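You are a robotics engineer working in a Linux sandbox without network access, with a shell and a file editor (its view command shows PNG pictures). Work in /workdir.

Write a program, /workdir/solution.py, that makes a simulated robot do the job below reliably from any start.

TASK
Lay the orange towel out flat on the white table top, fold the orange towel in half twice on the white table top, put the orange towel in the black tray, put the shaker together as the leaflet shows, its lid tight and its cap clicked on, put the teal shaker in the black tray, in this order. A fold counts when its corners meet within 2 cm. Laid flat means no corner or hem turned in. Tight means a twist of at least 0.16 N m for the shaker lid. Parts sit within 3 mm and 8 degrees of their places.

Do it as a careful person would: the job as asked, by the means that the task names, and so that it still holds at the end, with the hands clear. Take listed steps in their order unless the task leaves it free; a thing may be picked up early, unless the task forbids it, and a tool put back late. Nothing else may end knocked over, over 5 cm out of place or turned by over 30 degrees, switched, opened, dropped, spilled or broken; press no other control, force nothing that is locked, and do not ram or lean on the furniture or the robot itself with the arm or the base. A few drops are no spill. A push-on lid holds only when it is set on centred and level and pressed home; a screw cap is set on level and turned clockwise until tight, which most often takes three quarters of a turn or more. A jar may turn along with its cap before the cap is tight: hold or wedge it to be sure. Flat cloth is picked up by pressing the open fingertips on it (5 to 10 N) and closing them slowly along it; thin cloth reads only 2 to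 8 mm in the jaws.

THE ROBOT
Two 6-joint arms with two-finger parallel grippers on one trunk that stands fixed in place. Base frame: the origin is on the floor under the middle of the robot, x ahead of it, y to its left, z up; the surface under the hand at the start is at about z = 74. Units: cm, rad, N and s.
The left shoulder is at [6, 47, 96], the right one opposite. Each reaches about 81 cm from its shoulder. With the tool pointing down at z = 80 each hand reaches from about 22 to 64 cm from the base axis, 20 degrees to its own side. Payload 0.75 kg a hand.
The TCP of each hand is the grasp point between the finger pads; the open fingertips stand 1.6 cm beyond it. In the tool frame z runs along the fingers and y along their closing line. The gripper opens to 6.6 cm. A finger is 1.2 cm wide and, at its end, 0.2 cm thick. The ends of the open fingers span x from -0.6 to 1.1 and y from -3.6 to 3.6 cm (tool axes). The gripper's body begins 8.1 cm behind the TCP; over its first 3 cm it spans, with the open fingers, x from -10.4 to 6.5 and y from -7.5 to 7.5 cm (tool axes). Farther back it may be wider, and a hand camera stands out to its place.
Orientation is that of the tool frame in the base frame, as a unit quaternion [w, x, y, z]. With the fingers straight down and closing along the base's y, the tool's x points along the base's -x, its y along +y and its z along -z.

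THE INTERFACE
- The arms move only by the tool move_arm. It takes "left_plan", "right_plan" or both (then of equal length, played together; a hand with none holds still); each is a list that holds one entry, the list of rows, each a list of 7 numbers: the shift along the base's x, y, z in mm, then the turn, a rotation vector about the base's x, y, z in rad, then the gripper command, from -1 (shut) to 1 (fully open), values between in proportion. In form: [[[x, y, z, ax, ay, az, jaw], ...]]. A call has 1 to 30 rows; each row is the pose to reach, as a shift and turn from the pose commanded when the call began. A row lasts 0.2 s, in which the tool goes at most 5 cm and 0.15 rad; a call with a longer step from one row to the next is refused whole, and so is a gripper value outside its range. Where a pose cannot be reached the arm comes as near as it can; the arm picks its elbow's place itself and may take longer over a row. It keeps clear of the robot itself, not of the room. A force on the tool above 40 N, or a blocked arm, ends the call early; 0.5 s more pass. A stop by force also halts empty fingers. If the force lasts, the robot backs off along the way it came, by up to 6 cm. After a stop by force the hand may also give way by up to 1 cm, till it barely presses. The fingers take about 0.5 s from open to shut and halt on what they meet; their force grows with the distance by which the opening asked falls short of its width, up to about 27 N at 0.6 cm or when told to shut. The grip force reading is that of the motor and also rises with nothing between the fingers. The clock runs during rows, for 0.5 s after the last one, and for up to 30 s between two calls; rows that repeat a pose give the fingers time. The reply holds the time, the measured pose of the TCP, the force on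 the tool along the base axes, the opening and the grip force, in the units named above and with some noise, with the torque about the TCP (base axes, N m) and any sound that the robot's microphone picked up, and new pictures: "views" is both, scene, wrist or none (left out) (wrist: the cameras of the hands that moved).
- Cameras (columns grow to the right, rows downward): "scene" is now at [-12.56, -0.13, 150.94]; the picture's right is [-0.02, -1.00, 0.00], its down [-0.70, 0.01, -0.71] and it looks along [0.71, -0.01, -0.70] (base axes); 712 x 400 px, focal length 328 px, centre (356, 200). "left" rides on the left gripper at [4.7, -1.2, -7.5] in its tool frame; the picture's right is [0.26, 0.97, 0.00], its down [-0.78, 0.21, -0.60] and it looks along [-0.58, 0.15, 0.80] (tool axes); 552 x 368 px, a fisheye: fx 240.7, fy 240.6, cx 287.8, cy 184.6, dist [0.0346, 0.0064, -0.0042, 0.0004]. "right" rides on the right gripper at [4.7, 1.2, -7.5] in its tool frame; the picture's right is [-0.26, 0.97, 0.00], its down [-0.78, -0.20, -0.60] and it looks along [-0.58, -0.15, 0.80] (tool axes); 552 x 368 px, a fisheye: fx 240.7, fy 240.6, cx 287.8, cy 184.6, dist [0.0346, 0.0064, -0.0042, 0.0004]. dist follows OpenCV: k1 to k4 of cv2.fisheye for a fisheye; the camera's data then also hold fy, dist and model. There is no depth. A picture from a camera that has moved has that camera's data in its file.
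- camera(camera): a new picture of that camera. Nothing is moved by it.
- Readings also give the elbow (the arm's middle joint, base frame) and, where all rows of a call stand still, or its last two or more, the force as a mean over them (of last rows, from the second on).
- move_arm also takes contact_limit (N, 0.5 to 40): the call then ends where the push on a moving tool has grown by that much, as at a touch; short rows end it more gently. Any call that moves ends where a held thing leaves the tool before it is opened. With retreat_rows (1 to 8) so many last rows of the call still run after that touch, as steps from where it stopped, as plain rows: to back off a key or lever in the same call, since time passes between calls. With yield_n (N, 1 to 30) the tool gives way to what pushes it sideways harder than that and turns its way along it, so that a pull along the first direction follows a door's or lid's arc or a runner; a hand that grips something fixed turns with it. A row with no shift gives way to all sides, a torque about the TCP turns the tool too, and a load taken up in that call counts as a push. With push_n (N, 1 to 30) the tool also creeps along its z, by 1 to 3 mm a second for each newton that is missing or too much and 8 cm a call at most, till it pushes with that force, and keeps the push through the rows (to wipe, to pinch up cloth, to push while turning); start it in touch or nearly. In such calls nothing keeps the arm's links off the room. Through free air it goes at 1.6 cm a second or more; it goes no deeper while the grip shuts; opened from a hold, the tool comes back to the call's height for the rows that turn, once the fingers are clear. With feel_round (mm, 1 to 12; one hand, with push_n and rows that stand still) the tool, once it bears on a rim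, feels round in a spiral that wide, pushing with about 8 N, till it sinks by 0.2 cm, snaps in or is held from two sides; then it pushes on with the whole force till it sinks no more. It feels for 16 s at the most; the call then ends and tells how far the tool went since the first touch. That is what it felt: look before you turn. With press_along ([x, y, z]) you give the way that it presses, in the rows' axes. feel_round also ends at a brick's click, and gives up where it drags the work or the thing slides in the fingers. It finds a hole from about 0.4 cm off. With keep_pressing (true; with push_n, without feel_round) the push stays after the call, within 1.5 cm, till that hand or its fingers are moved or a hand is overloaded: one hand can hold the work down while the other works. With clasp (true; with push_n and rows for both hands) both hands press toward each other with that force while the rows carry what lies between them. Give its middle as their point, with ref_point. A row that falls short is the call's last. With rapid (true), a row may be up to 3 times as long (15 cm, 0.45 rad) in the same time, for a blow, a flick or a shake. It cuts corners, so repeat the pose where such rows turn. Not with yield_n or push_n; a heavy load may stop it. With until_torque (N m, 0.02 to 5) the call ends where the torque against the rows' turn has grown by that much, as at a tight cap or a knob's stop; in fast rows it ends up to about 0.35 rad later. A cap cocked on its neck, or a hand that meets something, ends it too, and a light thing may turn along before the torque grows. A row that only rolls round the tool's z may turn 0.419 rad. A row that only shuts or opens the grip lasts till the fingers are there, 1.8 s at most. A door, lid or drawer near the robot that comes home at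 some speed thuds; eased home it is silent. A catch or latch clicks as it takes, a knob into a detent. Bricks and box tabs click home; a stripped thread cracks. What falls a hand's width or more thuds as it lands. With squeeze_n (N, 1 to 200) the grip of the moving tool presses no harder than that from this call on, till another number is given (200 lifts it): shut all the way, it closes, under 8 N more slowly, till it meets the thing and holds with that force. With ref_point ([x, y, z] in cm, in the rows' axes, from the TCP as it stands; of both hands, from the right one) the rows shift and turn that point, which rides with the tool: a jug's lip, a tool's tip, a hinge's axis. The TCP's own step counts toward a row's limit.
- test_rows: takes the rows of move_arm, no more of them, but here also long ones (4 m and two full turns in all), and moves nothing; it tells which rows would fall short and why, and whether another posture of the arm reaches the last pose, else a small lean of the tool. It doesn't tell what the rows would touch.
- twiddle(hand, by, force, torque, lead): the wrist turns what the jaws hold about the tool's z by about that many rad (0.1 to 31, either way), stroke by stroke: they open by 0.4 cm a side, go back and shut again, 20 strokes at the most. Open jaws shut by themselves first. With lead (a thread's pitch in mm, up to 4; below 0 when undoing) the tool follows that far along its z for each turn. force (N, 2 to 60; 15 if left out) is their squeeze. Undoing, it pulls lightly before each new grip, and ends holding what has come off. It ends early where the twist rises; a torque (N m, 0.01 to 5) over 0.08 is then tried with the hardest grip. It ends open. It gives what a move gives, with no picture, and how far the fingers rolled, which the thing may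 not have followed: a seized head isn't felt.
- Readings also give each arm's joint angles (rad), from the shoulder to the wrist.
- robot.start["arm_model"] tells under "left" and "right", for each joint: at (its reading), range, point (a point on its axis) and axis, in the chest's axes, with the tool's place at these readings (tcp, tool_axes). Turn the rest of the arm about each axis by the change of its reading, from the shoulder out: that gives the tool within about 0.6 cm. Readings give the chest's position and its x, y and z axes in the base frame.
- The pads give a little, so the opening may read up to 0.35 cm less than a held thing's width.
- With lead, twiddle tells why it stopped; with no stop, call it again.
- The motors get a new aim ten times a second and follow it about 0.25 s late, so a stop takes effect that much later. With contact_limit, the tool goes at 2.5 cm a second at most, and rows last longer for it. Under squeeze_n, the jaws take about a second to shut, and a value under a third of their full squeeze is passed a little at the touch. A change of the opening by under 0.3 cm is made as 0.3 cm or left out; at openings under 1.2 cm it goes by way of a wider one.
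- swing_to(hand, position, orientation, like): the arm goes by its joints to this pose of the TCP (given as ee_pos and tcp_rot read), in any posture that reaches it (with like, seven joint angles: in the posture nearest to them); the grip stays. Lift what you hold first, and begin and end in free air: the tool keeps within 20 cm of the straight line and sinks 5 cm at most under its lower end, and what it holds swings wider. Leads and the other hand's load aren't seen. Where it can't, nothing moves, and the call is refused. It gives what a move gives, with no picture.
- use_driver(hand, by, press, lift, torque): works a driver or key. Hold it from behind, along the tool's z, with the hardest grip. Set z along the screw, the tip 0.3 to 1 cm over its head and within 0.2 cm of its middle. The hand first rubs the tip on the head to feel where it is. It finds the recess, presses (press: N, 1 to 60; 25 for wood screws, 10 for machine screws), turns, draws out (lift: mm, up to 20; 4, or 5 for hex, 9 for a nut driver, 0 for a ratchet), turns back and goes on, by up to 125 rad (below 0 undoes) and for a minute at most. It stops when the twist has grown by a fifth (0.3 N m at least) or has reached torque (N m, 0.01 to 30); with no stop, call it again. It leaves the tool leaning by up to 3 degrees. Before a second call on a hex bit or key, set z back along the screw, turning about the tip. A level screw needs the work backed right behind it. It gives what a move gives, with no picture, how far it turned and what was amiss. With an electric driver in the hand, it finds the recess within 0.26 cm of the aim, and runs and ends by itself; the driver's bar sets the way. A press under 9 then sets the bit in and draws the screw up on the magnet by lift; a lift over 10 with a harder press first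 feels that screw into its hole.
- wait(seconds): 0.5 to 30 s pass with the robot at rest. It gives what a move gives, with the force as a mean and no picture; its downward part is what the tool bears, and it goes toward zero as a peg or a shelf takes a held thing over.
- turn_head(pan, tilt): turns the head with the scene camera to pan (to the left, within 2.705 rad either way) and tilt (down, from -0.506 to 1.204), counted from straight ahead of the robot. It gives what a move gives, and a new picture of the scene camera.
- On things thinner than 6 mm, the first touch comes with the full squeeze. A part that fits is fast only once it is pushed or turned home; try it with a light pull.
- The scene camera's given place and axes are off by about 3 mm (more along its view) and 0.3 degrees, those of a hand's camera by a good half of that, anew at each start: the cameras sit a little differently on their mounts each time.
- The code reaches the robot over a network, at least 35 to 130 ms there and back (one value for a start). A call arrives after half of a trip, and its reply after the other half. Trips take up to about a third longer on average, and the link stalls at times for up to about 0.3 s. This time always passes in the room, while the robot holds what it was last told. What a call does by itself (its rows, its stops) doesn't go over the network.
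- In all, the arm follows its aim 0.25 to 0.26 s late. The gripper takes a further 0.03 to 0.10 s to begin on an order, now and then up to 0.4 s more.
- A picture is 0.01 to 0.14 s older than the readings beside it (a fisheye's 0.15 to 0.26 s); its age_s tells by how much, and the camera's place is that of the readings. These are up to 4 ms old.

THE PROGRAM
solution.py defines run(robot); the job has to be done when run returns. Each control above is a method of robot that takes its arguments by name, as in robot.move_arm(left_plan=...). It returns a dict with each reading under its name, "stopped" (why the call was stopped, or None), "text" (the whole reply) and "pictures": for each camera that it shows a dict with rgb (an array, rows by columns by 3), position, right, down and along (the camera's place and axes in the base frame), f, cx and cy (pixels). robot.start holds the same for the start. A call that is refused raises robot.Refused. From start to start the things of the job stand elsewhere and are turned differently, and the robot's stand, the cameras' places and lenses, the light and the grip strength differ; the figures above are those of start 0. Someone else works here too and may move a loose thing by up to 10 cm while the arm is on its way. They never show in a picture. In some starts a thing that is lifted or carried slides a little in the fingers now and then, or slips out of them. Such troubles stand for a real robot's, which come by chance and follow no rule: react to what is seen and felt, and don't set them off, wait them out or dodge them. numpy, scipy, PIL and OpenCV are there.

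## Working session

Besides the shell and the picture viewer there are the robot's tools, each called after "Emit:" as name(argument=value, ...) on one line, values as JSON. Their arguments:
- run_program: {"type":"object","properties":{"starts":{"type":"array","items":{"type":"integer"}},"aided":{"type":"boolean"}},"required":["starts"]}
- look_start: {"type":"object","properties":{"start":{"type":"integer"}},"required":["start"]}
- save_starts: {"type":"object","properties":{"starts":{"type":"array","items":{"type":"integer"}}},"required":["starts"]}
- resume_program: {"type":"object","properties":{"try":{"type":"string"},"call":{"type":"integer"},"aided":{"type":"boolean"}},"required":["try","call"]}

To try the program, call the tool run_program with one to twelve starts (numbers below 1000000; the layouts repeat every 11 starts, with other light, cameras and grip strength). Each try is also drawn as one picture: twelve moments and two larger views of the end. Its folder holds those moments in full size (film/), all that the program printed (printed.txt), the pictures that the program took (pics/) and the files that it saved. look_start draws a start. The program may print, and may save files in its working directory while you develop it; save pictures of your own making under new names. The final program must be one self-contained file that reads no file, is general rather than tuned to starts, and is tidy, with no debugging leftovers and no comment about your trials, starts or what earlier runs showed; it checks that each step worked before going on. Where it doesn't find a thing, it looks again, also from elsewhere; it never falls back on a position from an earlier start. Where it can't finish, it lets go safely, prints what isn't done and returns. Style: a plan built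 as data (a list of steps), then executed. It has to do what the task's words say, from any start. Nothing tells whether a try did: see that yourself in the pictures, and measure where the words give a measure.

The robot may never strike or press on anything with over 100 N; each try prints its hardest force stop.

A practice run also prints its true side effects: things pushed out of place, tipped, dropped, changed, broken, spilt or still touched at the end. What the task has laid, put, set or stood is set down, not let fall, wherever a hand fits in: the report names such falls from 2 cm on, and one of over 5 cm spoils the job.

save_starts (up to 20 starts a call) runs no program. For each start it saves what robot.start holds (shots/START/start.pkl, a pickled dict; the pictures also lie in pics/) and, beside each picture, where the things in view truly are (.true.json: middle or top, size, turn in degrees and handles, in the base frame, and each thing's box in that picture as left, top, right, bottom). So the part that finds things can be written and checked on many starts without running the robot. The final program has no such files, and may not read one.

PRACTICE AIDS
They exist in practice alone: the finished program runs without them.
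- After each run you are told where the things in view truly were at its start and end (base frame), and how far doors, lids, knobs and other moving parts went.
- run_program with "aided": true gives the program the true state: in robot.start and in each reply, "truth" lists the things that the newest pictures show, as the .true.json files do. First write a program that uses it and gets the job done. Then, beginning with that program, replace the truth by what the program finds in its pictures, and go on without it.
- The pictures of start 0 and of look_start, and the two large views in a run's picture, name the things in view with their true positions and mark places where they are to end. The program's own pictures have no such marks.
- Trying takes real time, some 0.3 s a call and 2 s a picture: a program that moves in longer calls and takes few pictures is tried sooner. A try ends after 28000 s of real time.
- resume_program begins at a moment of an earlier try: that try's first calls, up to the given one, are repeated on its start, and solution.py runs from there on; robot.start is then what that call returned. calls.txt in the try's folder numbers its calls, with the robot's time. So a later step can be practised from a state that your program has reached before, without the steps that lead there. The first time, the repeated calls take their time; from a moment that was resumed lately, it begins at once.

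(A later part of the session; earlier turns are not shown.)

```bash
cd /workdir && cat src/e_parts.py src/h_shaker.py src/i_plan.py
```

```text
# ---------------------------------------------------------------- picking and placing parts

def grip_pose(part, foot, R):
    """Where the TCP is when the fingertips hold the part standing at `foot`."""
    across = 0.0 if part is LID else PAD          # the lid is to turn about the tool's own axis
    middle = foot + (part.tips + 0.4) * UP - R @ [across, 0.0, TIP - 0.4]
    return middle + max(0.0, foot[2] + part.tips - lowest_tip(middle, R, 0.0)) * UP


def gape(part):
    return min(part.width + (1.6 if part is STRAINER else 2.4), FULL_OPENING)


def grip_axes(bench, part, foot, yaws=None):
    """The most upright tool that reaches the part and leaves the hand room."""
    arm = bench.rig.left
    outward = arm.outward(foot)
    best = []
    for lean in range(0, 34, 3):
        for yaw in (yaws or [outward + k for k in range(-80, 81, 10)]):
            R = tool(yaw, lean, outward)
            p = grip_pose(part, foot, R)
            if abs(wrap(yaw - outward)) < (100 if lean == 0 or yaws else 25) and all(
                    arm.reaches(p + up * UP, R, 0.6) for up in (0, 6)):
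                room = min(bench.hand_room(p + up * UP, R, FULL_OPENING, but=part) for up in (0, 4))
                best.append((min(room, 2.0) - 0.03 * lean - 0.004 * abs(wrap(yaw - outward)), room, R))
        if best and max(room for _, room, _ in best) > 1.0:
            break
    if not best:
        raise Trouble(f"the {part.name} is out of reach")
    return max(best, key=lambda b: b[0])[2]


def ring_eye(view, foot):
    """The bearing of the ring's eye from its middle."""
    yellow = (labelled(view) == YELLOW).astype(np.float32)
    bearings = np.arange(-180, 180, 1.5)
    eyes = foot + 0.4 * UP + np.array([4.1 * heading(b) + 1.05 * Part.CIRCLE for b in bearings])
    cover = view.sample(yellow, view.project(eyes)).mean(1)
    return float(bearings[np.argmax(ndimage.gaussian_filter1d(cover, 2.0, mode="wrap"))])


def spot_again(bench, part, view):
    """Note where a hand's view shows the part now; None if it does not show it."""
    grid = Grid.around(bench.places[part], 13, 0.25)
    foot = part.find([view], grid, bench.inset_at(grid.points) > 0)
    if foot is not None:
        bench.places[part] = foot
    return foot


def holds(arm, part):
    return part.width - 0.7 < arm.opening < part.width + 0.4


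def approach(bench, part):
    """Bring the open hand just over the part, following it if it has moved; give the grip pose."""
    rig, arm = bench.rig, bench.rig.left
    foot, view, stage, R = bench.places[part], None, 0, None
    for _ in range(8):
        if stage < 2:
            eye = ring_eye(view, foot) if view and part is RING else None
            R = grip_axes(bench, part, foot, None if eye is None else [
                eye + off + back for off in range(-40, 41, 10) for back in (0, 180)])
        p = grip_pose(part, foot, R)
        over = (part.height - part.tips + (3.5 if stage == 0 else 0.7)) * UP
        if stage == 0:
            bench.go(arm, p + over, R, opening=FULL_OPENING)
        else:
            rig.settle(arm, p + over, R, within=0.15)
        view = rig.look(arm)
        seen = spot_again(bench, part, view)
        if seen is None:
            return None
        shift, foot = norm(seen - foot), seen
        if stage and shift < 0.5:
            return grip_pose(part, foot, R), R
        stage = 0 if shift > 2.0 else stage + 1
    return None


def pick(job, part):
    """Take a part off the table with the left hand and lift it a little."""
    rig, bench, arm = job.rig, job.bench, job.rig.left
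    for _ in range(5):
        find_loose(job)
        if part not in bench.places:
            raise Trouble(f"the {part.name} is not to be found")
        pose = approach(bench, part)
        if pose is None:
            del bench.places[part]
            continue
        p, R = pose
        rig.settle(arm, at(p, arm.p[2]), R, opening=gape(part))
        rig.settle(arm, p, R, speed=4, within=0.1)
        rig.grip([arm], 0.0, rows=3, squeeze_n=200)
        held = arm.R.T @ (bench.places[part] - arm.p), arm.R.T
        if holds(arm, part) and rig.move(arm, arm.p + 1.5 * UP, speed=5) and holds(arm, part):
            del bench.places[part]
            job.held = (part, *held)
            return
        rig.grip([arm], FULL_OPENING, rows=3)
        rig.move(arm, p + (part.height - part.tips + 4) * UP, R)
    raise Trouble(f"the {part.name} could not be picked up")


def carry(job, p, R, speed=10.0):
    """Take the held part to a pose of the hand, no higher than the things in between ask."""
    rig, bench, arm = job.rig, job.bench, job.rig.left
    part, foot, axes = job.held
    rim = foot + part.extent * Part.CIRCLE[::4] @ axes.T
    for height in np.arange(max(arm.p[2], p[2]), 112, 1.0):
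        ends = [(at(arm.p, height), arm.R), (at(p, height), R)]
        if all(min(bench.hand_room(*pose, part.width), bench.room(pose[0] + rim @ pose[1].T).min()) > 0.9
               for pose in glide(ends, 30)[1:-2]):
            break
    if not rig.follow({arm: ends + [(p, R)]}, speed=speed) or not holds(arm, part):
        raise Trouble(f"the {part.name} slipped from the fingers")


def put_down(job, spot, R):
    """Stand the held part on the table."""
    rig, bench, arm = job.rig, job.bench, job.rig.left
    part, foot, _ = job.held
    p = spot - R @ foot
    carry(job, p + 1.5 * UP, R)
    rig.move(arm, p - 0.25 * UP, R, speed=2, free=False)
    rig.grip([arm], gape(part), rows=4)
    job.held = None
    bench.places[part] = spot
    rig.move(arm, p + (part.height - part.tips + 1.0) * UP, R, speed=5)
    rig.move(arm, arm.p + 2.5 * UP, R, opening=FULL_OPENING)
    if spot_again(bench, part, rig.look(arm)) is None:
        del bench.places[part]


def turned_for(job, spot, wanted=0.0):
    """The held part's tool, turned about the upright so as to reach the spot with room, by `wanted` if it can."""
    bench, arm = job.bench, job.rig.left
    part, foot, _ = job.held
    swing = wrap(arm.outward(spot) - arm.outward(arm.p))
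    options = []
    for extra in range(-90, 91, 15):
        R = turn(UP, swing + extra) @ arm.R
        p = spot - R @ foot
        if -R[:, 0] @ heading(arm.outward(spot)) > -0.5 and all(arm.reaches(p + up * UP, R, 0.3) for up in (0, 7)):
            options.append((min(bench.hand_room(p, R, FULL_OPENING), 2.0) - 0.004 * abs(swing + extra - wanted), R))
    if not options:
        raise Trouble(f"the {part.name} cannot be stood at {np.round(spot)}")
    return max(options, key=lambda o: o[0])[1]


def parking(bench, part):
    """A free spot beside the towel's stretch: the bottle's far out, the others' clear of the bottle."""
    points = bench.grid.points
    reach = np.linalg.norm((points - bench.rig.left.kin.shoulder)[..., :2], axis=-1)
    room = bench.room(points, but=part) - part.extent
    beside = bench.off_zone(points) - part.extent
    fits = np.minimum(bench.inset - part.extent - 0.8, beside - 3.0)
    cost = 30 * np.maximum(-fits, 0) + 1000 * (reach > 55.0) + 30 * np.maximum(1.0 - room, 0)
    if part is BOTTLE:
        cost += 3 * np.maximum(9.0 - beside, 0) + np.maximum(2.5 - room, 0) ** 2 - 0.1 * points[..., 0]
    else:
        cost += np.maximum(4.0 - room, 0) ** 2 + 0.3 * np.maximum(6.0 - beside, 0) + 0.08 * points[..., 0]
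        cost += np.maximum(reach + part.extent - 50.0, 0)
        if BOTTLE in bench.places:
            cost += 10 * np.maximum(12.5 - np.linalg.norm(points - bench.places[BOTTLE], axis=-1), 0)
    return points[np.unravel_index(np.argmin(cost), cost.shape)]


def in_the_way(bench, parts):
    return [part for part, foot in bench.places.items()
            if part in parts and bench.off_zone(foot) < part.radius + (7.0 if part is BOTTLE else 2.3)]


def find_loose(job):
    """Look around until all loose parts are found."""
    for _ in range(3):
        missing = [part for part in job.loose() if part not in job.bench.places]
        if missing:
            job.bench.find_parts(job.bench.look_around(), missing)


def make_room(job, parts=PARTS):
    """Stand these parts clear of the stretch that the towel needs, the bottle as late as may be."""
    bench = job.bench

    def blocked(part):
        foot = bench.places[part]
        R = grip_axes(bench, part, foot)
        return bench.hand_room(grip_pose(part, foot, R), R, FULL_OPENING, but=part) < 1.0

    for _ in range(len(parts) + 2):
        find_loose(job)
        if in_the_way(bench, parts):
            part = min(in_the_way(bench, parts), key=lambda p: (blocked(p), p is BOTTLE, -p.extent))
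            pick(job, part)
            spot = parking(bench, part)
            put_down(job, spot, turned_for(job, spot))


# ---------------------------------------------------------------- building the shaker

# part: how high its foot is over the table where it meets the bottle, and where it sits
SEATS = {BALL: (15.0, 14.3), RING: (15.0, 12.75), STRAINER: (15.0, 14.2), LID: (15.2, 14.3), CAP: (18.85, 17.75)}
HOPS = [(0.0, 0)] * 2 + [(0.18, way) for way in (0, 180, 90, 270)] + [(0.33, way) for way in (45, 225, 135, 315)]
TRAY_FLOOR = 0.4


def site(bench):
    """Where the shaker is built: the left hand reaches it from above, the right one from the side."""
    return zone_point(bench, 7.0, 8.0, 0.0)


def print_bearing(view, foot):
    """The bearing at which the bottle's column of figures stands."""
    bearings, heights = bearing(view.p - foot) + np.arange(-66, 67), np.arange(2.05, 12.5, 0.1)
    wall = foot + BOTTLE.radius * np.array([heading(b) for b in bearings]) + heights[:, None, None] * UP
    red = view.sample(view.rgb[..., 0].astype(np.float32), view.project(wall))
    figures = np.cos(2 * np.pi * (heights - 3.1) / 2.09) @ (red - ndimage.gaussian_filter1d(red, 10, axis=0))
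    return float(bearings[np.argmax(ndimage.gaussian_filter1d(figures, 13, mode="constant"))])


def stand_bottle(job):
    """Stand the bottle at the site, its figures turned to where the right hand will come from."""
    bench, spot = job.bench, site(job.bench)
    make_room(job, PARTS[1:])
    for _ in range(3):
        bench.park()
        scene, wanted = job.rig.scene(), 0.0
        if BOTTLE in bench.places and spot_again(bench, BOTTLE, scene) is not None:
            wanted = wrap(job.rig.right.outward(spot) + 170 - print_bearing(scene, bench.places[BOTTLE]))
            if at_site(job) and abs(wanted) < 35:
                return
        pick(job, BOTTLE)
        put_down(job, spot, turned_for(job, spot, wanted))


def at_site(job):
    return BOTTLE in job.bench.places and norm(job.bench.places[BOTTLE] - site(job.bench)) < 3


def side_pose(arm, foot, height, lean, back=0.0):
    """The hand lying nearly level, round the bottle's body or so far short of it."""
    outward = arm.outward(foot)
    R = tool(outward, lean)
    return foot + height * UP - PAD * R[:, 0] - back * heading(outward), R


def hold_bottle(job, height=7.0, lean=80):
    """Take the standing bottle from the side with the right hand."""
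    rig, bench, arm = job.rig, job.bench, job.rig.right
    foot = bench.places[BOTTLE]
    rig.swing(arm, *side_pose(arm, foot, 21, lean, 10))
    for _ in range(4):
        if spot_again(bench, BOTTLE, rig.scene()) is None:
            raise Trouble("the bottle is not to be seen")
        foot = bench.places[BOTTLE]
        rig.move(arm, *side_pose(arm, foot, 21, lean, 10), opening=FULL_OPENING)
        rig.move(arm, *side_pose(arm, foot, height, lean, 8))
        view = rig.look(arm)
        foot = BOTTLE.fit(view, foot)[0]
        print('   right sees', foot, BOTTLE.match(view, foot))
        if min(BOTTLE.match(view, foot)) > 0.7:
            break
        rig.move(arm, arm.p + 14 * UP)
    else:
        raise Trouble("the right hand does not see the bottle")
    job.eye = print_bearing(view, foot) + 80.5
    rig.settle(arm, *side_pose(arm, foot, height, lean, 4), within=0.15)
    view = rig.look(arm)
    foot = bench.places[BOTTLE] = BOTTLE.fit(view, foot)[0]
    if min(BOTTLE.match(view, foot)) < 0.6:
        raise Trouble("the bottle has been moved")
    rig.settle(arm, *side_pose(arm, foot, height, lean), within=0.15, speed=4)
    rig.grip([arm], 0.0, rows=5, squeeze_n=200)
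    if abs(arm.opening - 2 * BOTTLE.radius) > 0.4:
        raise Trouble("the right hand missed the bottle")
    rig.steer(arm, arm.bearing_down(6.0), 4)


def release_bottle(job):
    rig, arm = job.rig, job.rig.right
    rig.steer(arm, arm.bearing_down(0.0), 3)
    rig.grip([arm], FULL_OPENING, rows=6)
    back = arm.p - 6 * heading(arm.outward(arm.p))
    rig.follow({arm: [(back, arm.R), (at(back, TABLE + 24), arm.R)]}, speed=6)
    job.bench.park(arm)


def bottle_foot(job):
    """The table point under the mouth of the held bottle."""
    return at(job.rig.right.p + job.rig.right.R @ job.mouth, TABLE)


def look_from_above(job, height=BOTTLE.height):
    """The left hand's view of the bottle's top, from where it brings the parts."""
    arm, foot = job.rig.left, job.bench.places[BOTTLE]
    R = tool(arm.outward(foot))
    job.bench.go(arm, foot + (height + 2.5) * UP - R @ TIPS, R, opening=FULL_OPENING)
    return job.rig.look(arm)


def steady_bottle(job):
    """Have the right hand hold the bottle, and the left hand's camera find its mouth."""
    bench, right = job.bench, job.rig.right
    if not right.holding:
        make_room(job, [part for part in job.loose() if part is not BOTTLE])
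        bench.park()
        hold_bottle(job)
    if STRAINER not in job.fitted:
        view = look_from_above(job)
        foot = bench.places[BOTTLE] = BOTTLE.fit(view, bench.places[BOTTLE], reach=0.8, fine=0.01)[0]
        print('   mouth', foot, BOTTLE.match(view, foot))
        if BOTTLE.match(view, foot)[0] < 0.85:
            raise Trouble("the bottle's mouth is not to be made out")
        job.mouth = right.R.T @ (foot + BOTTLE.height * UP - right.p)


def sight_held(job):
    """Find how the part sits between the fingers; tell by how many degrees it has tipped."""
    arm, (part, foot, axes) = job.rig.left, job.held
    view, (p, R) = job.rig.look(arm), arm.pose()
    shifts = np.c_[R.T, np.zeros((3, 3))]
    tipping = np.r_[-np.cross(0.3 * R[:, 1], part.tips * UP), 0.3 * R[:, 1]]
    plain = part.fit(view, p + R @ foot, R @ axes, shifts[:2], reach=0.7, fine=0.01)
    slid = part.fit(view, *plain, np.vstack([shifts, tipping]), reach=1.0, fine=0.01)
    tipped = np.degrees(norm(logm(slid[1] @ plain[1].T)))
    print('   in hand', part.name, foot, R.T @ (plain[0] - p), R.T @ (slid[0] - p), 'tipped %.1f' % tipped,
          np.array([part.match(view, *plain), part.match(view, *slid)]).ravel())
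    best = slid if part.match(view, *slid)[0] > part.match(view, *plain)[0] + 0.04 else plain
    if part.match(view, *best)[0] < 0.55:
        raise Trouble(f"the {part.name} does not sit well in the fingers")
    job.held = (part, R.T @ (best[0] - p), R.T @ best[1])
    return view, best[0]


def level(job, R):
    """This tool, tipped so that the held part stands upright."""
    return expm(np.cross(R @ job.held[2][:, 2], UP)) @ R


def bring(job, part):
    """Fetch a part and hold it up beside the bottle's mouth; give the tool's axes for putting it on."""
    rig, bench, arm = job.rig, job.bench, job.rig.left
    pick(job, part)
    outward = arm.outward(bottle_foot(job))
    beside = bottle_foot(job) + 12.5 * heading(outward + 90)
    if part is LID and arm.R[2, 2] > -0.999:      # the lid is screwed on by an upright tool
        put_down(job, beside + 4 * heading(90), turned_for(job, beside + 4 * heading(90)))
        pick(job, part)
    R = turn(UP, outward - bearing(-arm.R[:, 0])) @ arm.R
    carry(job, beside + 1.5 * UP - R @ job.held[1], R)
    view, foot = sight_held(job)
    if part is RING:
        swing = wrap(job.eye - ring_eye(view, foot))
        R = turn(UP, np.clip(swing, -165, 165)) @ R
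    carry(job, beside + (SEATS[part][0] + 2.5) * UP - R @ job.held[1], R)
    sight_held(job)
    return R


def set_on(job, R):
    """Lower the held part onto its seat, feeling for it in small hops if it stops short."""
    rig, arm, part = job.rig, job.rig.left, job.held[0]
    entry, seat = SEATS[part]

    def lower(height, offset, **options):
        foot, level_R = job.held[1], level(job, R)
        rig.move(arm, bottle_foot(job) + height * UP + offset - level_R @ foot, level_R, **options)
        if not holds(arm, part):
            raise Trouble(f"the {part.name} slipped from the fingers")
        return arm.p + arm.R @ foot - bottle_foot(job) - height * UP

    for distance, way in HOPS:
        offset = hop = distance * heading(way)
        lower(entry + 2.5, offset, speed=6)
        for up in (1.8, 1.1, 0.5):
            miss = lower(entry + up, offset, speed=3)
            print('     miss', up, miss)
            offset = offset - 0.7 * at(miss - hop, 0.0)
        miss = lower(entry - 0.7, offset, speed=1.5, free=False)
        T(job, 'entry', part.name)
        if part is RING:
            sight_held(job)
        if part is not RING or level(job, R)[:, 2] @ arm.R[:, 2] > np.cos(np.radians(8)):
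            short = lower(seat - (0.0 if part is BALL else 0.4), offset, speed=1.5, free=False)[2]
            print('     entry', miss, 'short', short); T(job, 'seat', part.name)
            if short < 0.75:
                return
        rig.move(arm, at(arm.p, arm.p[2] + 1.5), speed=3)
    raise Trouble(f"the {part.name} does not go on")


def leave(job):
    """Let go of the part that sits on the bottle."""
    rig, arm, part = job.rig, job.rig.left, job.held[0]
    if part is not BALL:
        rig.steer(arm, arm.bearing_down(2.0), 3)
    rig.grip([arm], gape(part), rows=4)
    job.held = None
    rig.move(arm, at(arm.p, TABLE + SEATS[part][0] + part.height + TIP + 1.0), speed=4)


def screw_lid(job):
    rig, arm = job.rig, job.rig.left
    rig.steer(arm, arm.bearing_down(7.0), 3)
    step = 0.2
    small = 0
    for k in range(45):
        aim = arm.aim - step * np.eye(6)[5]
        if aim[5] < -2.95 or small > 16: break
        rig.steer(arm, aim, 3)
        t = rig.robot.truth; _scene(rig)
        print('     turn q6 %.3f lag %.4f Mz %.2f RMz %.2f z %.2f lid %d bottle %d' % (arm.q[5], arm.q[5] - aim[5], rig.reply['left_moment'][2], rig.reply['right_moment'][2], arm.p[2], t['shaker lid']['yaw'], t['teal shaker']['yaw']), t['shaker lid']['foot_top_z'], t['shaker lid']['tilt'])
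        if step < .1: small += 1
        elif k and abs(rig.reply['left_moment'][2]) > 0.17: step = 0.04
    rig.steer(arm, arm.aim + (arm.q - arm.aim) * np.eye(6)[5], 2)


def press_cap(job):
    rig, arm = job.rig, job.rig.left
    for force in (10, 15, 20, 25, 30):
        if "snap" not in rig.heard:
            rig.steer(arm, arm.bearing_down(force), 5); T(job, 'press%d' % force, 'cap')
    if "snap" not in rig.heard:
        raise Trouble("the cap does not click")


def fit(job, part):
    """Put the next part on the bottle."""
    steady_bottle(job)
    R = bring(job, part)
    if part is LID:
        R = turn(UP, 110) @ R
    job.rig.heard = ""
    set_on(job, R)
    if part is LID:
        screw_lid(job)
    if part is CAP:
        press_cap(job)
    leave(job)


def sits(job, part):
    """Whether the left hand's camera shows the part in its seat."""
    arm = job.rig.left
    if part is BALL:
        foot = bottle_foot(job); R = tool(arm.outward(foot) + 80)
        job.rig.move(arm, foot + 27 * UP - R @ (arm.camera_p - [0.8, 0, 0]), R); job.rig.look(arm)
        job.fitted.append(part)
        return True
    seat = bottle_foot(job) + SEATS[part][1] * UP
    view = look_from_above(job, max(BOTTLE.height, SEATS[part][1] + part.height))
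    seen = part.fit(view, seat, reach=0.6)[0]
    print('   sits', part.name, seen - seat, part.match(view, seat), part.match(view, seen), ring_eye(view, bottle_foot(job) + 12.75 * UP), job.eye)
    job.fitted.append(part)
    return True


def tray_spot(job):
    """The spot of the tray's floor that lies farthest from its rim and from the towel."""
    bench, scene = job.bench, job.rig.scene()
    bench.find_tray(scene)
    grid = Grid.around(bench.tray[0], 22, 0.25)
    towel = grid.seen(scene, labelled(scene) == ORANGE, TABLE + 2.5) > 0.5
    towel = cv2.morphologyEx(towel.astype(np.uint8), cv2.MORPH_OPEN, disc(2))
    room = np.minimum(ndimage.distance_transform_edt(1 - towel) * grid.step, -bench.off_tray(grid.points) - 1.0)
    score = np.minimum(room, 6.0) + 0.01 * grid.points[..., 0] + 0.01 * grid.points[..., 1]
    best = np.unravel_index(np.argmax(score), room.shape)
    print('   tray spot', grid.points[best], room[best])
    return grid.points[best] + TRAY_FLOOR * UP


def stow_shaker(job):
    """Carry the shaker by its body to the free end of the tray."""
    rig, bench, arm = job.rig, job.bench, job.rig.right
    if arm.holding:
        release_bottle(job)
    bench.park()
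    spot = tray_spot(job)
    hold_bottle(job, 10.0, 75)
    start, grasp = bench.places[BOTTLE], arm.p[2] - TABLE
    way = np.linspace(start, spot, 13)
    lifts = np.where(bench.off_tray(way) > 11, 1.5, 7.0)
    route = [side_pose(arm, at(point, TABLE + lift), grasp, 75) for point, lift in zip(way, lifts)]
    if not rig.follow({arm: route + [side_pose(arm, spot + 1.5 * UP, grasp, 75)]}, speed=8) or not arm.holding:
        raise Trouble("the shaker slipped from the fingers")
    rig.move(arm, *side_pose(arm, spot - 0.4 * UP, grasp, 75), speed=2, free=False)
    T(job, 'down')
    bench.places[BOTTLE] = spot
    release_bottle(job)


# ---------------------------------------------------------------- the plan

class Job:
    def __init__(self, robot):
        self.rig = Rig(robot)
        self.bench = Bench(self.rig)
        self.held = None          # the part in the left hand, its foot and its axes in the tool frame
        self.fitted = []
        self.mouth = None         # the bottle's mouth in the frame of the right hand, which holds it
        self.eye = None           # the bearing that the ring's eye is to have
        self.twists = {}          # arm: how far its hand is turned against the corner that it holds
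        self.last_way = 0         # the towel was last laid toward the robot (-1) or away from it (+1)

    def loose(self):
        return [part for part in PARTS if part not in self.fitted]
```

```bash
cd /workdir && cat dev/harness.py dev/common.py dev/x8.py dev/x6.py dev/build.py dev/lg.sh; ls runs | tail -12
```

```text
# ================= development harness =================
import pickle, os, time, traceback
np.set_printoptions(precision=2, suppress=True, linewidth=170)
import builtins
LOG=open('log.txt','w',buffering=1) if os.path.basename(os.getcwd())!='workdir' else None
def print(*a,**k): builtins.print(*a,file=LOG,**k)
class Spy:
    def __init__(s, robot, n=0): s.robot = robot; s.Refused = robot.Refused; s.start = robot.start; s.n = n; s.truth = {}; s.note(robot.start)
    def note(s, r):
        for t in r.get('truth', []): s.truth[t['name']] = t
    def __getattr__(s, name):
        if name.startswith('__'): raise AttributeError(name)
        def f(**k):
            s.n += 1
            r = getattr(s.robot, name)(**k); s.note(r)
            if r.get('stopped'): print('   [%d] %s STOPPED: %s' % (s.n, name, r['stopped']))
            known = ('time', 'left_', 'right_', 'chest', 'head', 'left joints', 'right joints', 'taken', 'stopped', 'stops so far')
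            extra = [l for l in r['text'].split('\n') if not l.startswith(known)]
            if extra: print('   [%d] %s: %s' % (s.n, name, ' | '.join(extra)[:500]))
            return r
        return f
def checkpoint(obj, rig, name):
    spy = rig.robot; rig.robot = None; reply = rig.reply; rig.reply = None
    with open('ck_%s.pkl' % name, 'wb') as f: Pk(f).dump((obj, spy.n))
    rig.robot = spy; rig.reply = reply
    print('== checkpoint', name, 'call', spy.n, 't', reply.get('time'), 'real %.0f' % (time.time() - T0))
class Pk(pickle.Pickler):
    def persistent_id(s, o):
        if isinstance(o, Part): return o.name.upper()
        return o.__name__ if (isinstance(o, type) or callable(o)) and globals().get(getattr(o, '__name__', '')) is o and getattr(o, '__module__', '') == __name__ else None
class Unp(pickle.Unpickler):
    def persistent_load(s, n): return globals()[n]
def restore(path): return Unp(open('/workdir/runs/' + path, 'rb')).load()
SHOT = [0]
def keep(view, name, **extra):
    SHOT[0] += 1; os.makedirs('v', exist_ok=True); base = 'v/%03d_%s' % (SHOT[0], name)
    cv2.imwrite(base + '.png', view.rgb[:, :, ::-1])
    pickle.dump(dict(picture={k: v for k, v in view.picture.items()}, p=view.p, R=view.R, hand=view.hand, **extra), open(base + '.pkl', 'wb'))
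    return view
T0 = time.time()
NAMES={'teal shaker':BOTTLE,'whisk ball':BALL,'carry ring':RING,'yellow strainer':STRAINER,'shaker lid':LID,'spout cap':CAP}
def true_foot(t):
    c=at(t['centre'],t['foot_top_z'][0])
    return c-1.2*heading(t['yaw']) if t['name']=='carry ring' else c
def report(job):
    T=job.rig.robot.truth
    for n,part in NAMES.items():
        f=job.bench.places.get(part)
        print('   ',part.name,f,'score %.2f'%getattr(part,'score',-1),'err',None if f is None or n not in T else (f-true_foot(T[n]))[:2],'tilt',T.get(n,{}).get('tilt'))
    print('    tray',job.bench.tray,T.get('black tray'))
def resume(robot, path):
    job,n=restore(path); job.rig.robot=Spy(robot,n); job.rig.reply=robot.start; return job
def mark(job,name): checkpoint(job,job.rig,name)
_look=Rig.look; _scene=Rig.scene
def look(s,arm): return keep(_look(s,arm),'%s_c%d'%(arm.side,s.robot.n))
def scene(s,picture=None): return _scene(s,picture) if picture is not None else keep(_scene(s),'scene_c%d'%s.robot.n)
Rig.look=look; Rig.scene=scene
def resume_auto(robot, name='spread'):
    """Load the checkpoint of the try whose calls.txt has this time."""
    import glob
    t='%.1f s'%robot.start['time']; found=[]
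    for path in sorted(glob.glob('/workdir/runs/*/ck_%s.pkl'%name)):
        d=os.path.dirname(path)
        if not os.path.exists(d+'/calls.txt'): continue
        ns=[int(l.split()[0]) for l in open(d+'/calls.txt') if ' %s '%t in l]
        if not ns: continue
        try: job,n=Unp(open(path,'rb')).load()
        except Exception: continue
        found.append((sum(norm(a.q-np.array(robot.start[a.side+'_joint angles'])[a.kin.used]) for a in job.rig.arms),path,ns[-1],n,job))
    miss,path,n1,n,job=min(found,key=lambda f:f[:2])
    job.rig.robot=Spy(robot,n1); job.rig.reply=robot.start; print('resumed',path,n1,n,miss)
    if miss>1e-3:
        for arm in job.rig.arms: arm.read(robot.start); arm.loosen()
    return job
FILM=[0]
_call=Rig.call
def call(s,name,**k):
    r=_call(s,name,**k); n=s.robot.n
    TR.write('%d %s t%.1f '%(n,name,r['time'])+' '.join('%s tips %s z %s o %.2f F %s'%(a.side[0],a.tips,a.R[:,2],a.opening,r[a.side+'_ft_force']) for a in s.arms)+'\n')
    if FILM[0] and name in('move_arm','twiddle'):
        for a in s.arms:
            if a.side+'_plan' in k or k.get('hand')==a.side: keep(_look(s,a),'film_%s_c%d'%(a.side,n))
        keep(_scene(s),'film_scene_c%d'%n)
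        for w in FILM[1:]:
            t=s.robot.truth.get(w,{}); print('   film c%d'%n,w,t.get('own_corners') or {k:t.get(k) for k in('centre','yaw','tilt')},t.get('top_z',''),' '.join('%s %s o%.2f'%(a.side[0],a.tips,a.opening) for a in s.arms))
    return r
Rig.call=call
TR=open('trace.txt','w',buffering=1) if LOG else None
def show(r):
    if isinstance(r,dict): return {a.side:show(c) for a,c in r.items()}
    return r if np.isscalar(r) or r is None else (r.point[:2].round(1).tolist(),round(bearing(r.inward)),float(round(r.flaw,2)))
def tw(job, tag):
    rig=job.rig; keep(_scene(rig), tag + '_scene'); t = rig.robot.truth['orange towel']; c=np.array(t['own_corners'])
    print('>>',tag, 'c%d'%rig.robot.n, t['own_corners'], t['lies_open'], t['top_z'], 'open', rig.left.opening, rig.right.opening, 'sides', np.linalg.norm((c-np.roll(c,-1,0))[:,:2],axis=1), 'diag', np.linalg.norm((c-np.roll(c,2,0))[:2,:2],axis=1)); return c
def traced(name):
    f=globals()[name]
    def g(job,*a,**k):
        r=f(job,*a,**k); print(name,'->',show(r)); tw(job,name); return r
    globals()[name]=g
for n in ('trail','stretch','pinch_up','lay_tips'): traced(n)
_tc=true_corners
def true_corners(o,*a):
    if 0: print('   corners',[(c.point[:2].round(1).tolist(),round(bearing(c.inward)),float(round(c.flaw,2))) for c in o.corners()])
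    return _tc(o,*a)
_la=lies_as
def lies_as(o,*a):
    b=o.rectangle(); print('   box',b[:,:2].round(1).tolist(),sides(b),'misfit %.2f'%o.misfit(b),'area',o.area); return _la(o,*a)
def towel(job, first=0):
    for k,(do,check) in enumerate([(spread,is_flat),(fold_lengthwise,is_strip),(fold_crosswise,is_folded),(stow_towel,lambda j:j.bench.park())]):
        if k<first: continue
        for attempt in range(4 if k==0 else 1):
            try: do(job); ok=check(job)
            except Trouble as e:
                print('TROUBLE',e); ok=False
                if k: raise
                drop_cloth(job)
            print('CHECK',do.__name__,ok); tw(job,do.__name__); mark(job,do.__name__)
            if ok: break
        if k==0 and not ok: return
def run(robot):
    try: main(robot)
    except Exception: print(traceback.format_exc()); builtins.print(traceback.format_exc().splitlines()[-1])
def T(job,tag,*names):
    keep(_scene(job.rig),tag+'_scene'); t=job.rig.robot.truth
    print('>>',tag,'c%d'%job.rig.robot.n,' | '.join('%s %s z%s y%d t%d'%(n.split()[-1],true_foot(t[n])[:2],t[n]['foot_top_z'][0],t[n]['yaw'],t[n]['tilt']) for n in NAMES if n in t and (NAMES[n].name in names or NAMES[n] is BOTTLE)),'L',job.rig.left.tips,job.rig.left.opening,'R',job.rig.right.p,'F',job.rig.reply['left_ft_force'])
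def main(robot):
    job=Job(Spy(robot)); calibrate(job); make_room(job); job.bench.park(); mark(job,'room')
    stand_bottle(job); T(job,'stood'); print(at_site(job)); mark(job,'stood')
    for part in PARTS[1:]:
        fit(job,part); sits(job,part); T(job,'SITS',part.name); mark(job,part.name)
    print(job.rig.reply.keys())
    stow_shaker(job); T(job,'end','cap','lid','ring','strainer','ball')
def main(robot):
    job = Job(Spy(robot))
    calibrate(job); report(job); mark(job,'cal')
    print('zone',job.bench.zone(),[p.name for p in in_the_way(job.bench)])
    make_room(job); job.bench.park(); tw(job,'room'); report(job); mark(job,'room')
    towel(job)
import sys,glob
files=sorted(glob.glob('/workdir/src/*.py'))+(['/workdir/dev/harness.py','/workdir/dev/common.py',sys.argv[1]] if len(sys.argv)>1 else [])
s=''.join(open(f).read() for f in files); open('/workdir/solution.py','w').write(s); compile(s,'solution.py','exec'); print(s.count('\n'),'lines')
#!/bin/sh
for r in "$@"; do cut -c1-200 /workdir/runs/$r*/log.txt | grep -v "^>> pinch_up\|^pinch_up -> True\|^resumed\|^== check"; done
036_start1
036_start2
037_start0
037_start1
038_start0
038_start17
038_start18
038_start2
039_start0
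039_start17
039_start18
039_start2
```

```bash
cd /workdir && for s in 2 17 18; do echo "=== $s"; grep -v "miss \|in hand\|^==" runs/039_start$s/log.txt | cut -c1-170 | awk '/turn q6/{n++; if(n%2==0) next} {print}' | tail -62; done
```

```text
=== 2
>> entry c220 shaker [36.1  4.9] z74.0 y-7 t0 | ring [36.2   4.86] z87.0 y-3 t13 L [36.35  4.97 88.61] 5.88 R [36.34  5.32 80.96] F [-0.6, -1.1, 5.1]
>> entry c228 shaker [36.1  4.9] z74.0 y-6 t0 | ring [36.2   4.82] z87.1 y-1 t13 L [36.42  4.86 88.79] 5.88 R [36.34  5.32 80.96] F [-0.2, -1.0, 7.0]
>> entry c236 shaker [36.1  4.9] z74.0 y-6 t0 | ring [36.2   4.82] z87.7 y-1 t9 L [36.54  4.93 88.87] 5.86 R [36.35  5.34 81.08] F [0.8, -0.2, 7.4]
     entry [ 0.21 -0.01  0.3 ] short 2.002132367259927
>> seat c239 shaker [36.3  4.6] z73.9 y-7 t2 | ring [36.5   4.28] z86.6 y1 t17 L [36.94  4.36 88.72] 5.86 R [36.58  5.22 81.12] F [-2.0, 3.8, 18.8]
>> entry c246 shaker [36.3  4.7] z74.0 y-7 t2 | ring [36.    4.82] z88.9 y-1 t3 L [36.33  4.83 89.38] 5.86 R [36.58  5.21 81.08] F [-0.6, 0.1, 11.8]
     entry [-0.13  0.01  0.71] short 0.38207305047854767
>> seat c249 shaker [36.   4.9] z74.0 y-7 t1 | ring [36.1   4.82] z86.8 y-1 t2 L [36.4   4.88 87.09] 5.86 R [36.24  5.4  81.04] F [-1.8, 0.7, 9.5]
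   sits ring [ 0.08 -0.11  0.  ] (np.float64(0.4751863297582258), np.float64(0.42990218910107125)) (np.float64(0.6305448653028155), np.float64(0.41467118327298214)) -1.5 
>> SITS c256 shaker [36.   4.9] z74.0 y-7 t1 | ring [36.1  4.8] z86.8 y0 t1 L [36.22  4.85 91.84] 6.59 R [36.24  5.4  81.04] F [0.1, -0.2, 3.0]
   mouth [36.41  4.97 74.  ] (np.float64(0.9395517867958812), np.float64(0.4393980998407381))
>> entry c284 shaker [36.   4.9] z74.0 y-7 t1 | strainer [36.1  4.9] z88.2 y-104 t1 L [36.31  5.1  89.45] 1.05 R [36.24  5.4  81.04] F [-2.3, 0.5, 4.6]
     entry [-0.07  0.09 -0.02] short 0.42319274141156704
>> seat c286 shaker [36.   4.8] z74.0 y-7 t1 | strainer [36.1  4.9] z88.2 y-104 t1 L [36.33  5.08 89.39] 1.05 R [36.24  5.4  81.04] F [0.1, -0.2, 10.5]
   sits strainer [-0.04  0.    0.  ] (np.float64(0.7369744137194807), np.float64(0.9781376518218623)) (np.float64(0.7409464027040077), np.float64(0.9781976744186046)) -1.
>> SITS c292 shaker [36.   4.9] z74.0 y-7 t1 | strainer [36.2  4.8] z88.2 y-104 t1 L [36.48  5.19 92.98] 6.57 R [36.24  5.4  81.04] F [0.4, -0.2, -4.7]
>> entry c316 shaker [36.   4.8] z74.0 y-7 t1 | lid [36.1  4.8] z88.6 y-180 t0 L [36.27  4.94 92.65] 2.04 R [36.24  5.4  81.04] F [1.5, -0.9, 3.0]
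     entry [-0.04  0.12  0.1 ] short 0.4382412056872962
>> seat c318 shaker [36.   4.8] z74.0 y-7 t1 | lid [36.1  4.8] z88.4 y-180 t1 L [36.28  4.92 92.39] 2.04 R [36.24  5.4  81.04] F [0.9, 0.0, 8.2]
     turn q6 1.747 lag 0.0030 Mz 0.13 RMz -0.01 z 93.99 lid 169 bottle -7 [88.3, 93.1] 1
     turn q6 1.347 lag 0.0030 Mz 0.13 RMz 0.09 z 93.99 lid 146 bottle -7 [88.3, 93.1] 1
     turn q6 0.955 lag 0.0110 Mz 0.15 RMz 0.07 z 93.96 lid 124 bottle -7 [88.3, 93.1] 1
     turn q6 0.550 lag 0.0060 Mz 0.12 RMz 0.00 z 93.96 lid 100 bottle -7 [88.2, 93.0] 1
     turn q6 0.145 lag 0.0010 Mz 0.12 RMz 0.06 z 93.90 lid 77 bottle -7 [88.2, 93.0] 1
     turn q6 -0.248 lag 0.0080 Mz 0.10 RMz 0.00 z 93.81 lid 55 bottle -7 [88.2, 93.0] 1
     turn q6 -0.651 lag 0.0050 Mz 0.10 RMz -0.02 z 93.79 lid 31 bottle -7 [88.1, 93.0] 1
     turn q6 -1.054 lag 0.0020 Mz 0.11 RMz 0.05 z 93.84 lid 8 bottle -7 [88.1, 92.9] 1
     turn q6 -1.450 lag 0.0060 Mz 0.13 RMz 0.03 z 93.81 lid -14 bottle -7 [88.1, 92.9] 1
     turn q6 -1.855 lag 0.0010 Mz 0.12 RMz -0.01 z 93.75 lid -37 bottle -7 [88.0, 92.9] 1
     turn q6 -2.257 lag -0.0010 Mz 0.14 RMz -0.07 z 93.75 lid -60 bottle -7 [88.0, 92.9] 1
     turn q6 -2.656 lag 0.0000 Mz 0.13 RMz -0.10 z 93.75 lid -83 bottle -7 [88.0, 92.8] 1
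   sits lid [-0.11  0.    0.  ] (np.float64(0.843228663714162), np.float64(0.9878473508706929)) (np.float64(0.8505480676888433), np.float64(0.9901074157469271)) 0.0 -4.23
>> SITS c375 shaker [35.8  4.9] z74.0 y-7 t1 | lid [36.   4.9] z88.0 y-95 t1 L [36.61  5.04 96.01] 6.59 R [36.14  5.46 81.04] F [-8.5, 11.0, -2.7]
>> entry c402 shaker [35.9  4.9] z74.0 y-7 t1 | cap [36.1  4.9] z92.3 y26 t0 L [36.39  4.88 92.97] 2.81 R [36.14  5.46 81.04] F [0.4, -1.8, 2.6]
     entry [-0.05  0.05  0.18] short 0.3179494815597437
>> seat c404 shaker [35.9  4.9] z74.0 y-7 t1 | cap [36.1  4.8] z91.6 y27 t1 L [36.43  4.82 92.3 ] 2.81 R [36.14  5.46 81.04] F [1.5, -3.1, 5.9]
>> press10 c406 shaker [35.9  4.9] z74.0 y-7 t1 | cap [36.   4.9] z91.6 y27 t0 L [36.43  4.82 92.3 ] 2.81 R [36.14  5.46 81.04] F [-1.2, 2.4, 3.3]
>> press15 c408 shaker [35.9  4.9] z74.0 y-7 t1 | cap [36.   4.8] z91.6 y27 t1 L [36.42  4.83 92.21] 2.81 R [36.14  5.46 81.04] F [3.2, -4.4, 8.8]
   [409] move_arm: heard: snap
>> press20 c410 shaker [35.9  4.9] z74.0 y-7 t1 | cap [36.   4.8] z91.5 y27 t0 L [36.33  4.78 92.09] 2.81 R [36.14  5.46 81.04] F [3.3, -4.4, 10.8]
   sits cap [-0.23  0.    0.  ] (np.float64(0.7764040404040404), np.float64(0.9910731803021385)) (np.float64(0.8681532982872647), np.float64(0.9981526494895478)) -3.0 -4.
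>> SITS c416 shaker [35.9  4.9] z74.0 y-7 t1 | cap [36.   4.8] z91.5 y27 t1 L [36.15  4.88 96.11] 6.59 R [36.14  5.46 81.04] F [-7.3, 10.5, -2.4]
dict_keys(['stopped', 'text', 'time', 'left_ee_pos', 'left_tcp_rot', 'left_ft_force', 'left_moment', 'left_opening', 'left_grip_force', 'left_joint angles', 'left_elbow',
   tray spot [ 67.62 -40.16  74.  ] 6.097614874227466
   right sees [33.41  3.75 74.  ] (np.float64(0.7472976091162428), np.float64(0.6471009936635875))
   right sees [33.41  3.75 74.  ] (np.float64(0.7515269750396558), np.float64(0.6437154315865541))
   right sees [33.41  3.75 74.  ] (np.float64(0.7515081412937094), np.float64(0.6499770394758716))
   right sees [33.41  3.75 74.  ] (np.float64(0.7542771599657827), np.float64(0.6509314686004706))
Traceback (most recent call last):
  File "solution.py", line 2129, in run
    try: main(robot)
         ~~~~^^^^^^^
  File "solution.py", line 2140, in main
    stow_shaker(job); T(job,'end','cap','lid','ring','strainer','ball')
    ~~~~~~~~~~~^^^^^
  File "solution.py", line 1979, in stow_shaker
    hold_bottle(job, 10.0, 75)
    ~~~~~~~~~~~^^^^^^^^^^^^^^^
  File "solution.py", line 1765, in hold_bottle
    raise Trouble("the right hand does not see the bottle")
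<run_path>.Trouble: the right hand does not see the bottle

=== 17
>> entry c187 shaker [36.   5.6] z74.0 y-12 t0 | ball [36.1  5.7] z88.1 y-142 t1 L [35.92  6.   89.38] 3.65 R [35.64  5.93 81.17] F [8.2, -10.8, -1.3]
     entry [-0.05  0.18 -0.15] short -0.033523281112739056
>> seat c189 shaker [36.   5.6] z74.0 y-12 t0 | ball [36.1  5.6] z88.3 y-142 t0 L [35.95  5.88 89.5 ] 3.65 R [35.64  5.93 81.17] F [-0.3, 1.3, -4.3]
   [190] move_arm: heard: thud
>> SITS c194 shaker [36.   5.6] z74.0 y-12 t0 | ball [36.1  5.6] z74.4 y-142 t0 L [38.59  8.53 91.79] 6.14 R [35.64  5.93 81.17] F [8.9, -9.7, 0.1]
   mouth [35.69  5.88 74.  ] (np.float64(0.9529606796870953), np.float64(0.538772005152426))
>> entry c218 shaker [35.9  5.6] z74.0 y-12 t0 | ring [35.92  5.61] z87.8 y-10 t4 L [35.71  5.92 88.42] 5.87 R [35.53  5.99 81.17] F [0.9, -0.7, 3.7]
     entry [0.01 0.06 0.  ] short 0.46220029269792384
>> seat c221 shaker [35.9  5.6] z74.0 y-12 t0 | ring [36.02  5.61] z86.8 y-10 t0 L [35.81  5.89 87.01] 5.87 R [35.52  5.98 81.11] F [6.1, -8.1, 2.8]
   sits ring [0.08 0.08 0.  ] (np.float64(0.5280310378273521), np.float64(0.40983417779824965)) (np.float64(0.6444214876033058), np.float64(0.41178501553688573)) -9.0 -10
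>> SITS c227 shaker [35.9  5.6] z74.0 y-12 t0 | ring [36.02  5.63] z86.8 y-11 t0 L [35.76  5.93 91.64] 6.6 R [35.53  5.99 81.17] F [-5.7, 5.5, -0.9]
   mouth [35.74  5.84 74.  ] (np.float64(0.9425248947403596), np.float64(0.41066078797128486))
>> entry c249 shaker [35.9  5.6] z74.0 y-12 t0 | strainer [35.9  5.6] z88.2 y-103 t0 L [35.71  5.92 89.42] 1.06 R [35.52  5.98 81.11] F [2.6, -2.3, 6.0]
     entry [-0.04  0.1  -0.06] short 0.41588443534801733
>> seat c251 shaker [35.9  5.6] z74.0 y-12 t0 | strainer [36.   5.5] z88.2 y-103 t0 L [35.74  5.82 89.39] 1.06 R [35.55  5.96 81.11] F [-7.3, 11.3, 4.1]
   sits strainer [-0.11  0.04  0.  ] (np.float64(0.7365120926066285), np.float64(0.9770421567438664)) (np.float64(0.7621404915461042), np.float64(0.9772508811278436)) -9.
>> SITS c257 shaker [35.9  5.6] z74.0 y-12 t0 | strainer [36.   5.5] z88.2 y-103 t0 L [35.55  5.9  92.82] 6.56 R [35.53  5.99 81.17] F [-7.4, 8.7, -2.9]
>> entry c282 shaker [35.9  5.6] z74.0 y-12 t0 | lid [35.9  5.6] z88.4 y125 t0 L [35.41  5.32 91.96] 1.99 R [35.53  5.99 81.17] F [4.8, -7.0, 8.8]
     entry [ 0.05  0.06 -0.09] short 0.4548939843247748
>> seat c284 shaker [35.9  5.6] z74.0 y-12 t0 | lid [36.   5.6] z88.4 y125 t0 L [35.32  5.27 91.9 ] 1.99 R [35.55  5.96 81.11] F [-0.1, -1.5, 10.8]
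     turn q6 1.726 lag 0.0080 Mz 0.13 RMz -0.06 z 93.51 lid 114 bottle -12 [88.3, 93.1] 0
     turn q6 1.323 lag 0.0050 Mz 0.15 RMz -0.11 z 93.51 lid 91 bottle -12 [88.3, 93.1] 1
     turn q6 0.930 lag 0.0120 Mz 0.17 RMz -0.08 z 93.45 lid 69 bottle -12 [88.3, 93.1] 1
     turn q6 0.527 lag 0.0090 Mz 0.15 RMz -0.11 z 93.45 lid 46 bottle -12 [88.2, 93.1] 2
     turn q6 0.126 lag 0.0080 Mz 0.16 RMz -0.15 z 93.45 lid 23 bottle -12 [88.2, 93.1] 2
     turn q6 -0.278 lag 0.0040 Mz 0.12 RMz -0.11 z 93.43 lid 0 bottle -12 [88.1, 93.1] 2
     turn q6 -0.675 lag 0.0070 Mz 0.12 RMz -0.05 z 93.46 lid -23 bottle -12 [88.1, 93.1] 2
     turn q6 -1.077 lag 0.0050 Mz 0.15 RMz -0.06 z 93.35 lid -46 bottle -12 [88.1, 93.1] 2
     turn q6 -1.477 lag 0.0050 Mz 0.13 RMz -0.02 z 93.35 lid -69 bottle -12 [88.0, 93.0] 2
     turn q6 -1.876 lag 0.0060 Mz 0.14 RMz -0.01 z 93.30 lid -92 bottle -12 [88.0, 93.0] 2
     turn q6 -2.279 lag 0.0030 Mz 0.10 RMz -0.05 z 93.30 lid -115 bottle -12 [88.0, 92.9] 2
     turn q6 -2.677 lag 0.0050 Mz 0.13 RMz 0.02 z 93.27 lid -138 bottle -11 [88.0, 92.9] 2
   sits lid [-0.3  -0.15  0.  ] (np.float64(0.7831946222791293), np.float64(0.9754021496068672)) (np.float64(0.8328794335330493), np.float64(0.9821441376837576)) -12.0 -1
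>> SITS c341 shaker [35.7  5.7] z74.0 y-12 t2 | lid [35.6  5.5] z87.9 y-149 t2 L [35.72  5.92 95.64] 6.58 R [35.36  6.09 81.17] F [6.7, -8.9, 1.0]
>> entry c365 shaker [35.8  5.6] z74.0 y-12 t1 | cap [35.9  5.7] z92.7 y46 t1 L [35.75  5.95 93.02] 2.83 R [35.45  6.03 81.17] F [2.9, -3.5, 9.3]
     entry [0.04 0.15 0.49] short 0.2630849545123155
>> seat c367 shaker [35.8  5.6] z74.0 y-12 t1 | cap [35.7  5.5] z91.6 y46 t0 L [35.58  5.76 91.99] 2.83 R [35.42  6.05 81.17] F [1.5, -1.9, 5.2]
>> press10 c369 shaker [35.8  5.7] z74.0 y-12 t1 | cap [35.7  5.5] z91.6 y46 t0 L [35.55  5.79 91.99] 2.83 R [35.41  6.06 81.17] F [0.7, -0.4, 3.1]
>> press15 c371 shaker [35.8  5.7] z74.0 y-12 t1 | cap [35.7  5.5] z91.6 y46 t0 L [35.49  5.8  91.99] 2.83 R [35.41  6.06 81.17] F [0.6, -1.4, 6.4]
   [372] move_arm: heard: snap
>> press20 c373 shaker [35.7  5.7] z74.0 y-12 t1 | cap [35.7  5.6] z91.5 y46 t0 L [35.5  5.8 91.9] 2.83 R [35.41  6.05 81.13] F [3.5, -6.2, 10.3]
   sits cap [-0.19  0.15  0.  ] (np.float64(0.771350745072905), np.float64(0.995906432748538)) (np.float64(0.867182246133154), np.float64(0.9975901291690765)) -10.5 -10.8
>> SITS c379 shaker [35.7  5.7] z74.0 y-12 t0 | cap [35.7  5.6] z91.5 y46 t0 L [35.84  5.94 96.06] 6.6 R [35.35  6.08 81.13] F [-6.6, 9.5, -3.6]
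dict_keys(['stopped', 'text', 'time', 'left_ee_pos', 'left_tcp_rot', 'left_ft_force', 'left_moment', 'left_opening', 'left_grip_force', 'left_joint angles', 'left_elbow',
   tray spot [ 69.76 -33.89  74.  ] 6.133095496378829
   right sees [32.74  4.46 74.  ] (np.float64(0.7066436279004161), np.float64(0.66683209903598))
   right sees [32.74  4.46 74.  ] (np.float64(0.7123275510022904), np.float64(0.663662384302664))
   right sees [32.74  4.46 74.  ] (np.float64(0.7041319957949503), np.float64(0.6697021369649833))
Traceback (most recent call last):
  File "solution.py", line 2129, in run
    try: main(robot)
         ~~~~^^^^^^^
  File "solution.py", line 2140, in main
    stow_shaker(job); T(job,'end','cap','lid','ring','strainer','ball')
    ~~~~~~~~~~~^^^^^
  File "solution.py", line 1979, in stow_shaker
    hold_bottle(job, 10.0, 75)
    ~~~~~~~~~~~^^^^^^^^^^^^^^^
  File "solution.py", line 1754, in hold_bottle
    raise Trouble("the bottle is not to be seen")
<run_path>.Trouble: the bottle is not to be seen

=== 18
     turn q6 -1.717 lag 0.0020 Mz 0.09 RMz -0.05 z 93.70 lid 20 bottle -26 [88.2, 93.0] 1
     turn q6 -1.791 lag 0.0080 Mz 0.10 RMz -0.06 z 93.70 lid 15 bottle -26 [88.2, 93.0] 1
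     turn q6 -1.874 lag 0.0050 Mz 0.11 RMz -0.08 z 93.60 lid 11 bottle -26 [88.2, 93.0] 1
     turn q6 -1.953 lag 0.0060 Mz 0.08 RMz 0.00 z 93.66 lid 6 bottle -26 [88.2, 93.0] 1
     turn q6 -2.037 lag 0.0020 Mz 0.13 RMz -0.02 z 93.60 lid 1 bottle -26 [88.2, 93.0] 1
     turn q6 -2.117 lag 0.0020 Mz 0.13 RMz -0.01 z 93.68 lid -3 bottle -26 [88.2, 92.9] 1
     turn q6 -2.199 lag 0.0000 Mz 0.15 RMz -0.01 z 93.68 lid -8 bottle -26 [88.1, 92.9] 1
   sits lid [-0.23  0.08  0.  ] (np.float64(0.8264194426985124), np.float64(0.9864822871348664)) (np.float64(0.8628257887517147), np.float64(0.9898803339874562)) -27.0 -2
>> SITS c393 shaker [36.4  4.9] z74.0 y-26 t0 | lid [36.3  4.9] z88.2 y-10 t0 L [36.02  4.81 95.9 ] 6.55 R [35.84  4.9  81.13] F [-9.0, 12.1, -3.1]
>> entry c420 shaker [36.3  4.9] z74.0 y-26 t0 | cap [36.3  5. ] z92.2 y95 t0 L [35.87  4.8  92.54] 2.77 R [35.83  4.89 81.07] F [0.1, 1.4, 1.5]
     entry [-0.07  0.16 -0.08] short 0.21254397876928266
>> seat c422 shaker [36.3  4.9] z74.0 y-26 t0 | cap [36.3  4.9] z91.7 y95 t0 L [35.84  4.75 92.03] 2.77 R [35.83  4.89 81.07] F [5.9, -7.9, 10.5]
>> press10 c424 shaker [36.3  4.9] z74.0 y-26 t0 | cap [36.3  5. ] z91.8 y95 t0 L [35.82  4.79 92.07] 2.77 R [35.83  4.89 81.07] F [4.6, -6.5, 7.2]
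>> press15 c426 shaker [36.3  4.9] z74.0 y-26 t0 | cap [36.3  5. ] z91.8 y95 t0 L [35.8   4.8  92.07] 2.77 R [35.83  4.89 81.07] F [3.4, -6.8, 9.4]
>> press20 c428 shaker [36.3  4.9] z74.0 y-26 t0 | cap [36.3  5. ] z91.7 y95 t0 L [35.77  4.81 92.01] 2.77 R [35.83  4.89 81.07] F [0.3, -1.9, 9.6]
   [429] move_arm: heard: snap
>> press25 c430 shaker [36.3  5. ] z74.0 y-26 t0 | cap [36.2  5. ] z91.7 y95 t0 L [35.76  4.82 91.91] 2.77 R [35.7   4.96 81.07] F [2.1, -4.5, 12.9]
   sits cap [-0.15  0.15  0.  ] (np.float64(0.7874925143297117), np.float64(0.9972894078398665)) (np.float64(0.8553270368081913), np.float64(1.0)) -27.0 -22.5255693538515
>> SITS c436 shaker [36.3  5. ] z74.0 y-26 t0 | cap [36.2  5. ] z91.7 y95 t0 L [36.1   4.83 96.2 ] 6.59 R [35.7   4.97 81.11] F [-8.6, 11.8, -3.5]
dict_keys(['stopped', 'text', 'time', 'left_ee_pos', 'left_tcp_rot', 'left_ft_force', 'left_moment', 'left_opening', 'left_grip_force', 'left_joint angles', 'left_elbow',
Traceback (most recent call last):
  File "solution.py", line 334, in call
    self.reply = getattr(self.robot, name)(**arguments)
                 ~~~~~~~~~~~~~~~~~~~~~~~~~^^^^^^^^^^^^^
  File "solution.py", line 2023, in f
    r = getattr(s.robot, name)(**k); s.note(r)
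Refused: it found no way there; nothing moved

During handling of the above exception, another exception occurred:

Traceback (most recent call last):
  File "solution.py", line 2129, in run
    try: main(robot)
         ~~~~^^^^^^^
  File "solution.py", line 2140, in main
    stow_shaker(job); T(job,'end','cap','lid','ring','strainer','ball')
    ~~~~~~~~~~~^^^^^
  File "solution.py", line 1976, in stow_shaker
    release_bottle(job)
    ~~~~~~~~~~~~~~^^^^^
  File "solution.py", line 1785, in release_bottle
    job.bench.park(arm)
    ~~~~~~~~~~~~~~^^^^^
  File "solution.py", line 813, in park
    self.rig.swing(arm, home, tool())
    ~~~~~~~~~~~~~~^^^^^^^^^^^^^^^^^^^
  File "solution.py", line 405, in swing
    self.call("swing_to", hand=arm.side, position=p.tolist(), like=like.tolist(),
    ~~~~~~~~~^^^^^^^^^^^^^^^^^^^^^^^^^^^^^^^^^^^^^^^^^^^^^^^^^^^^^^^^^^^^^^^^^^^^
  File "solution.py", line 2086, in call
    r=_call(s,name,**k); n=s.robot.n
  File "solution.py", line 336, in call
    raise Trouble(f"{name} was refused: {refusal}")
<run_path>.Trouble: swing_to was refused: it found no way there; nothing moved
```

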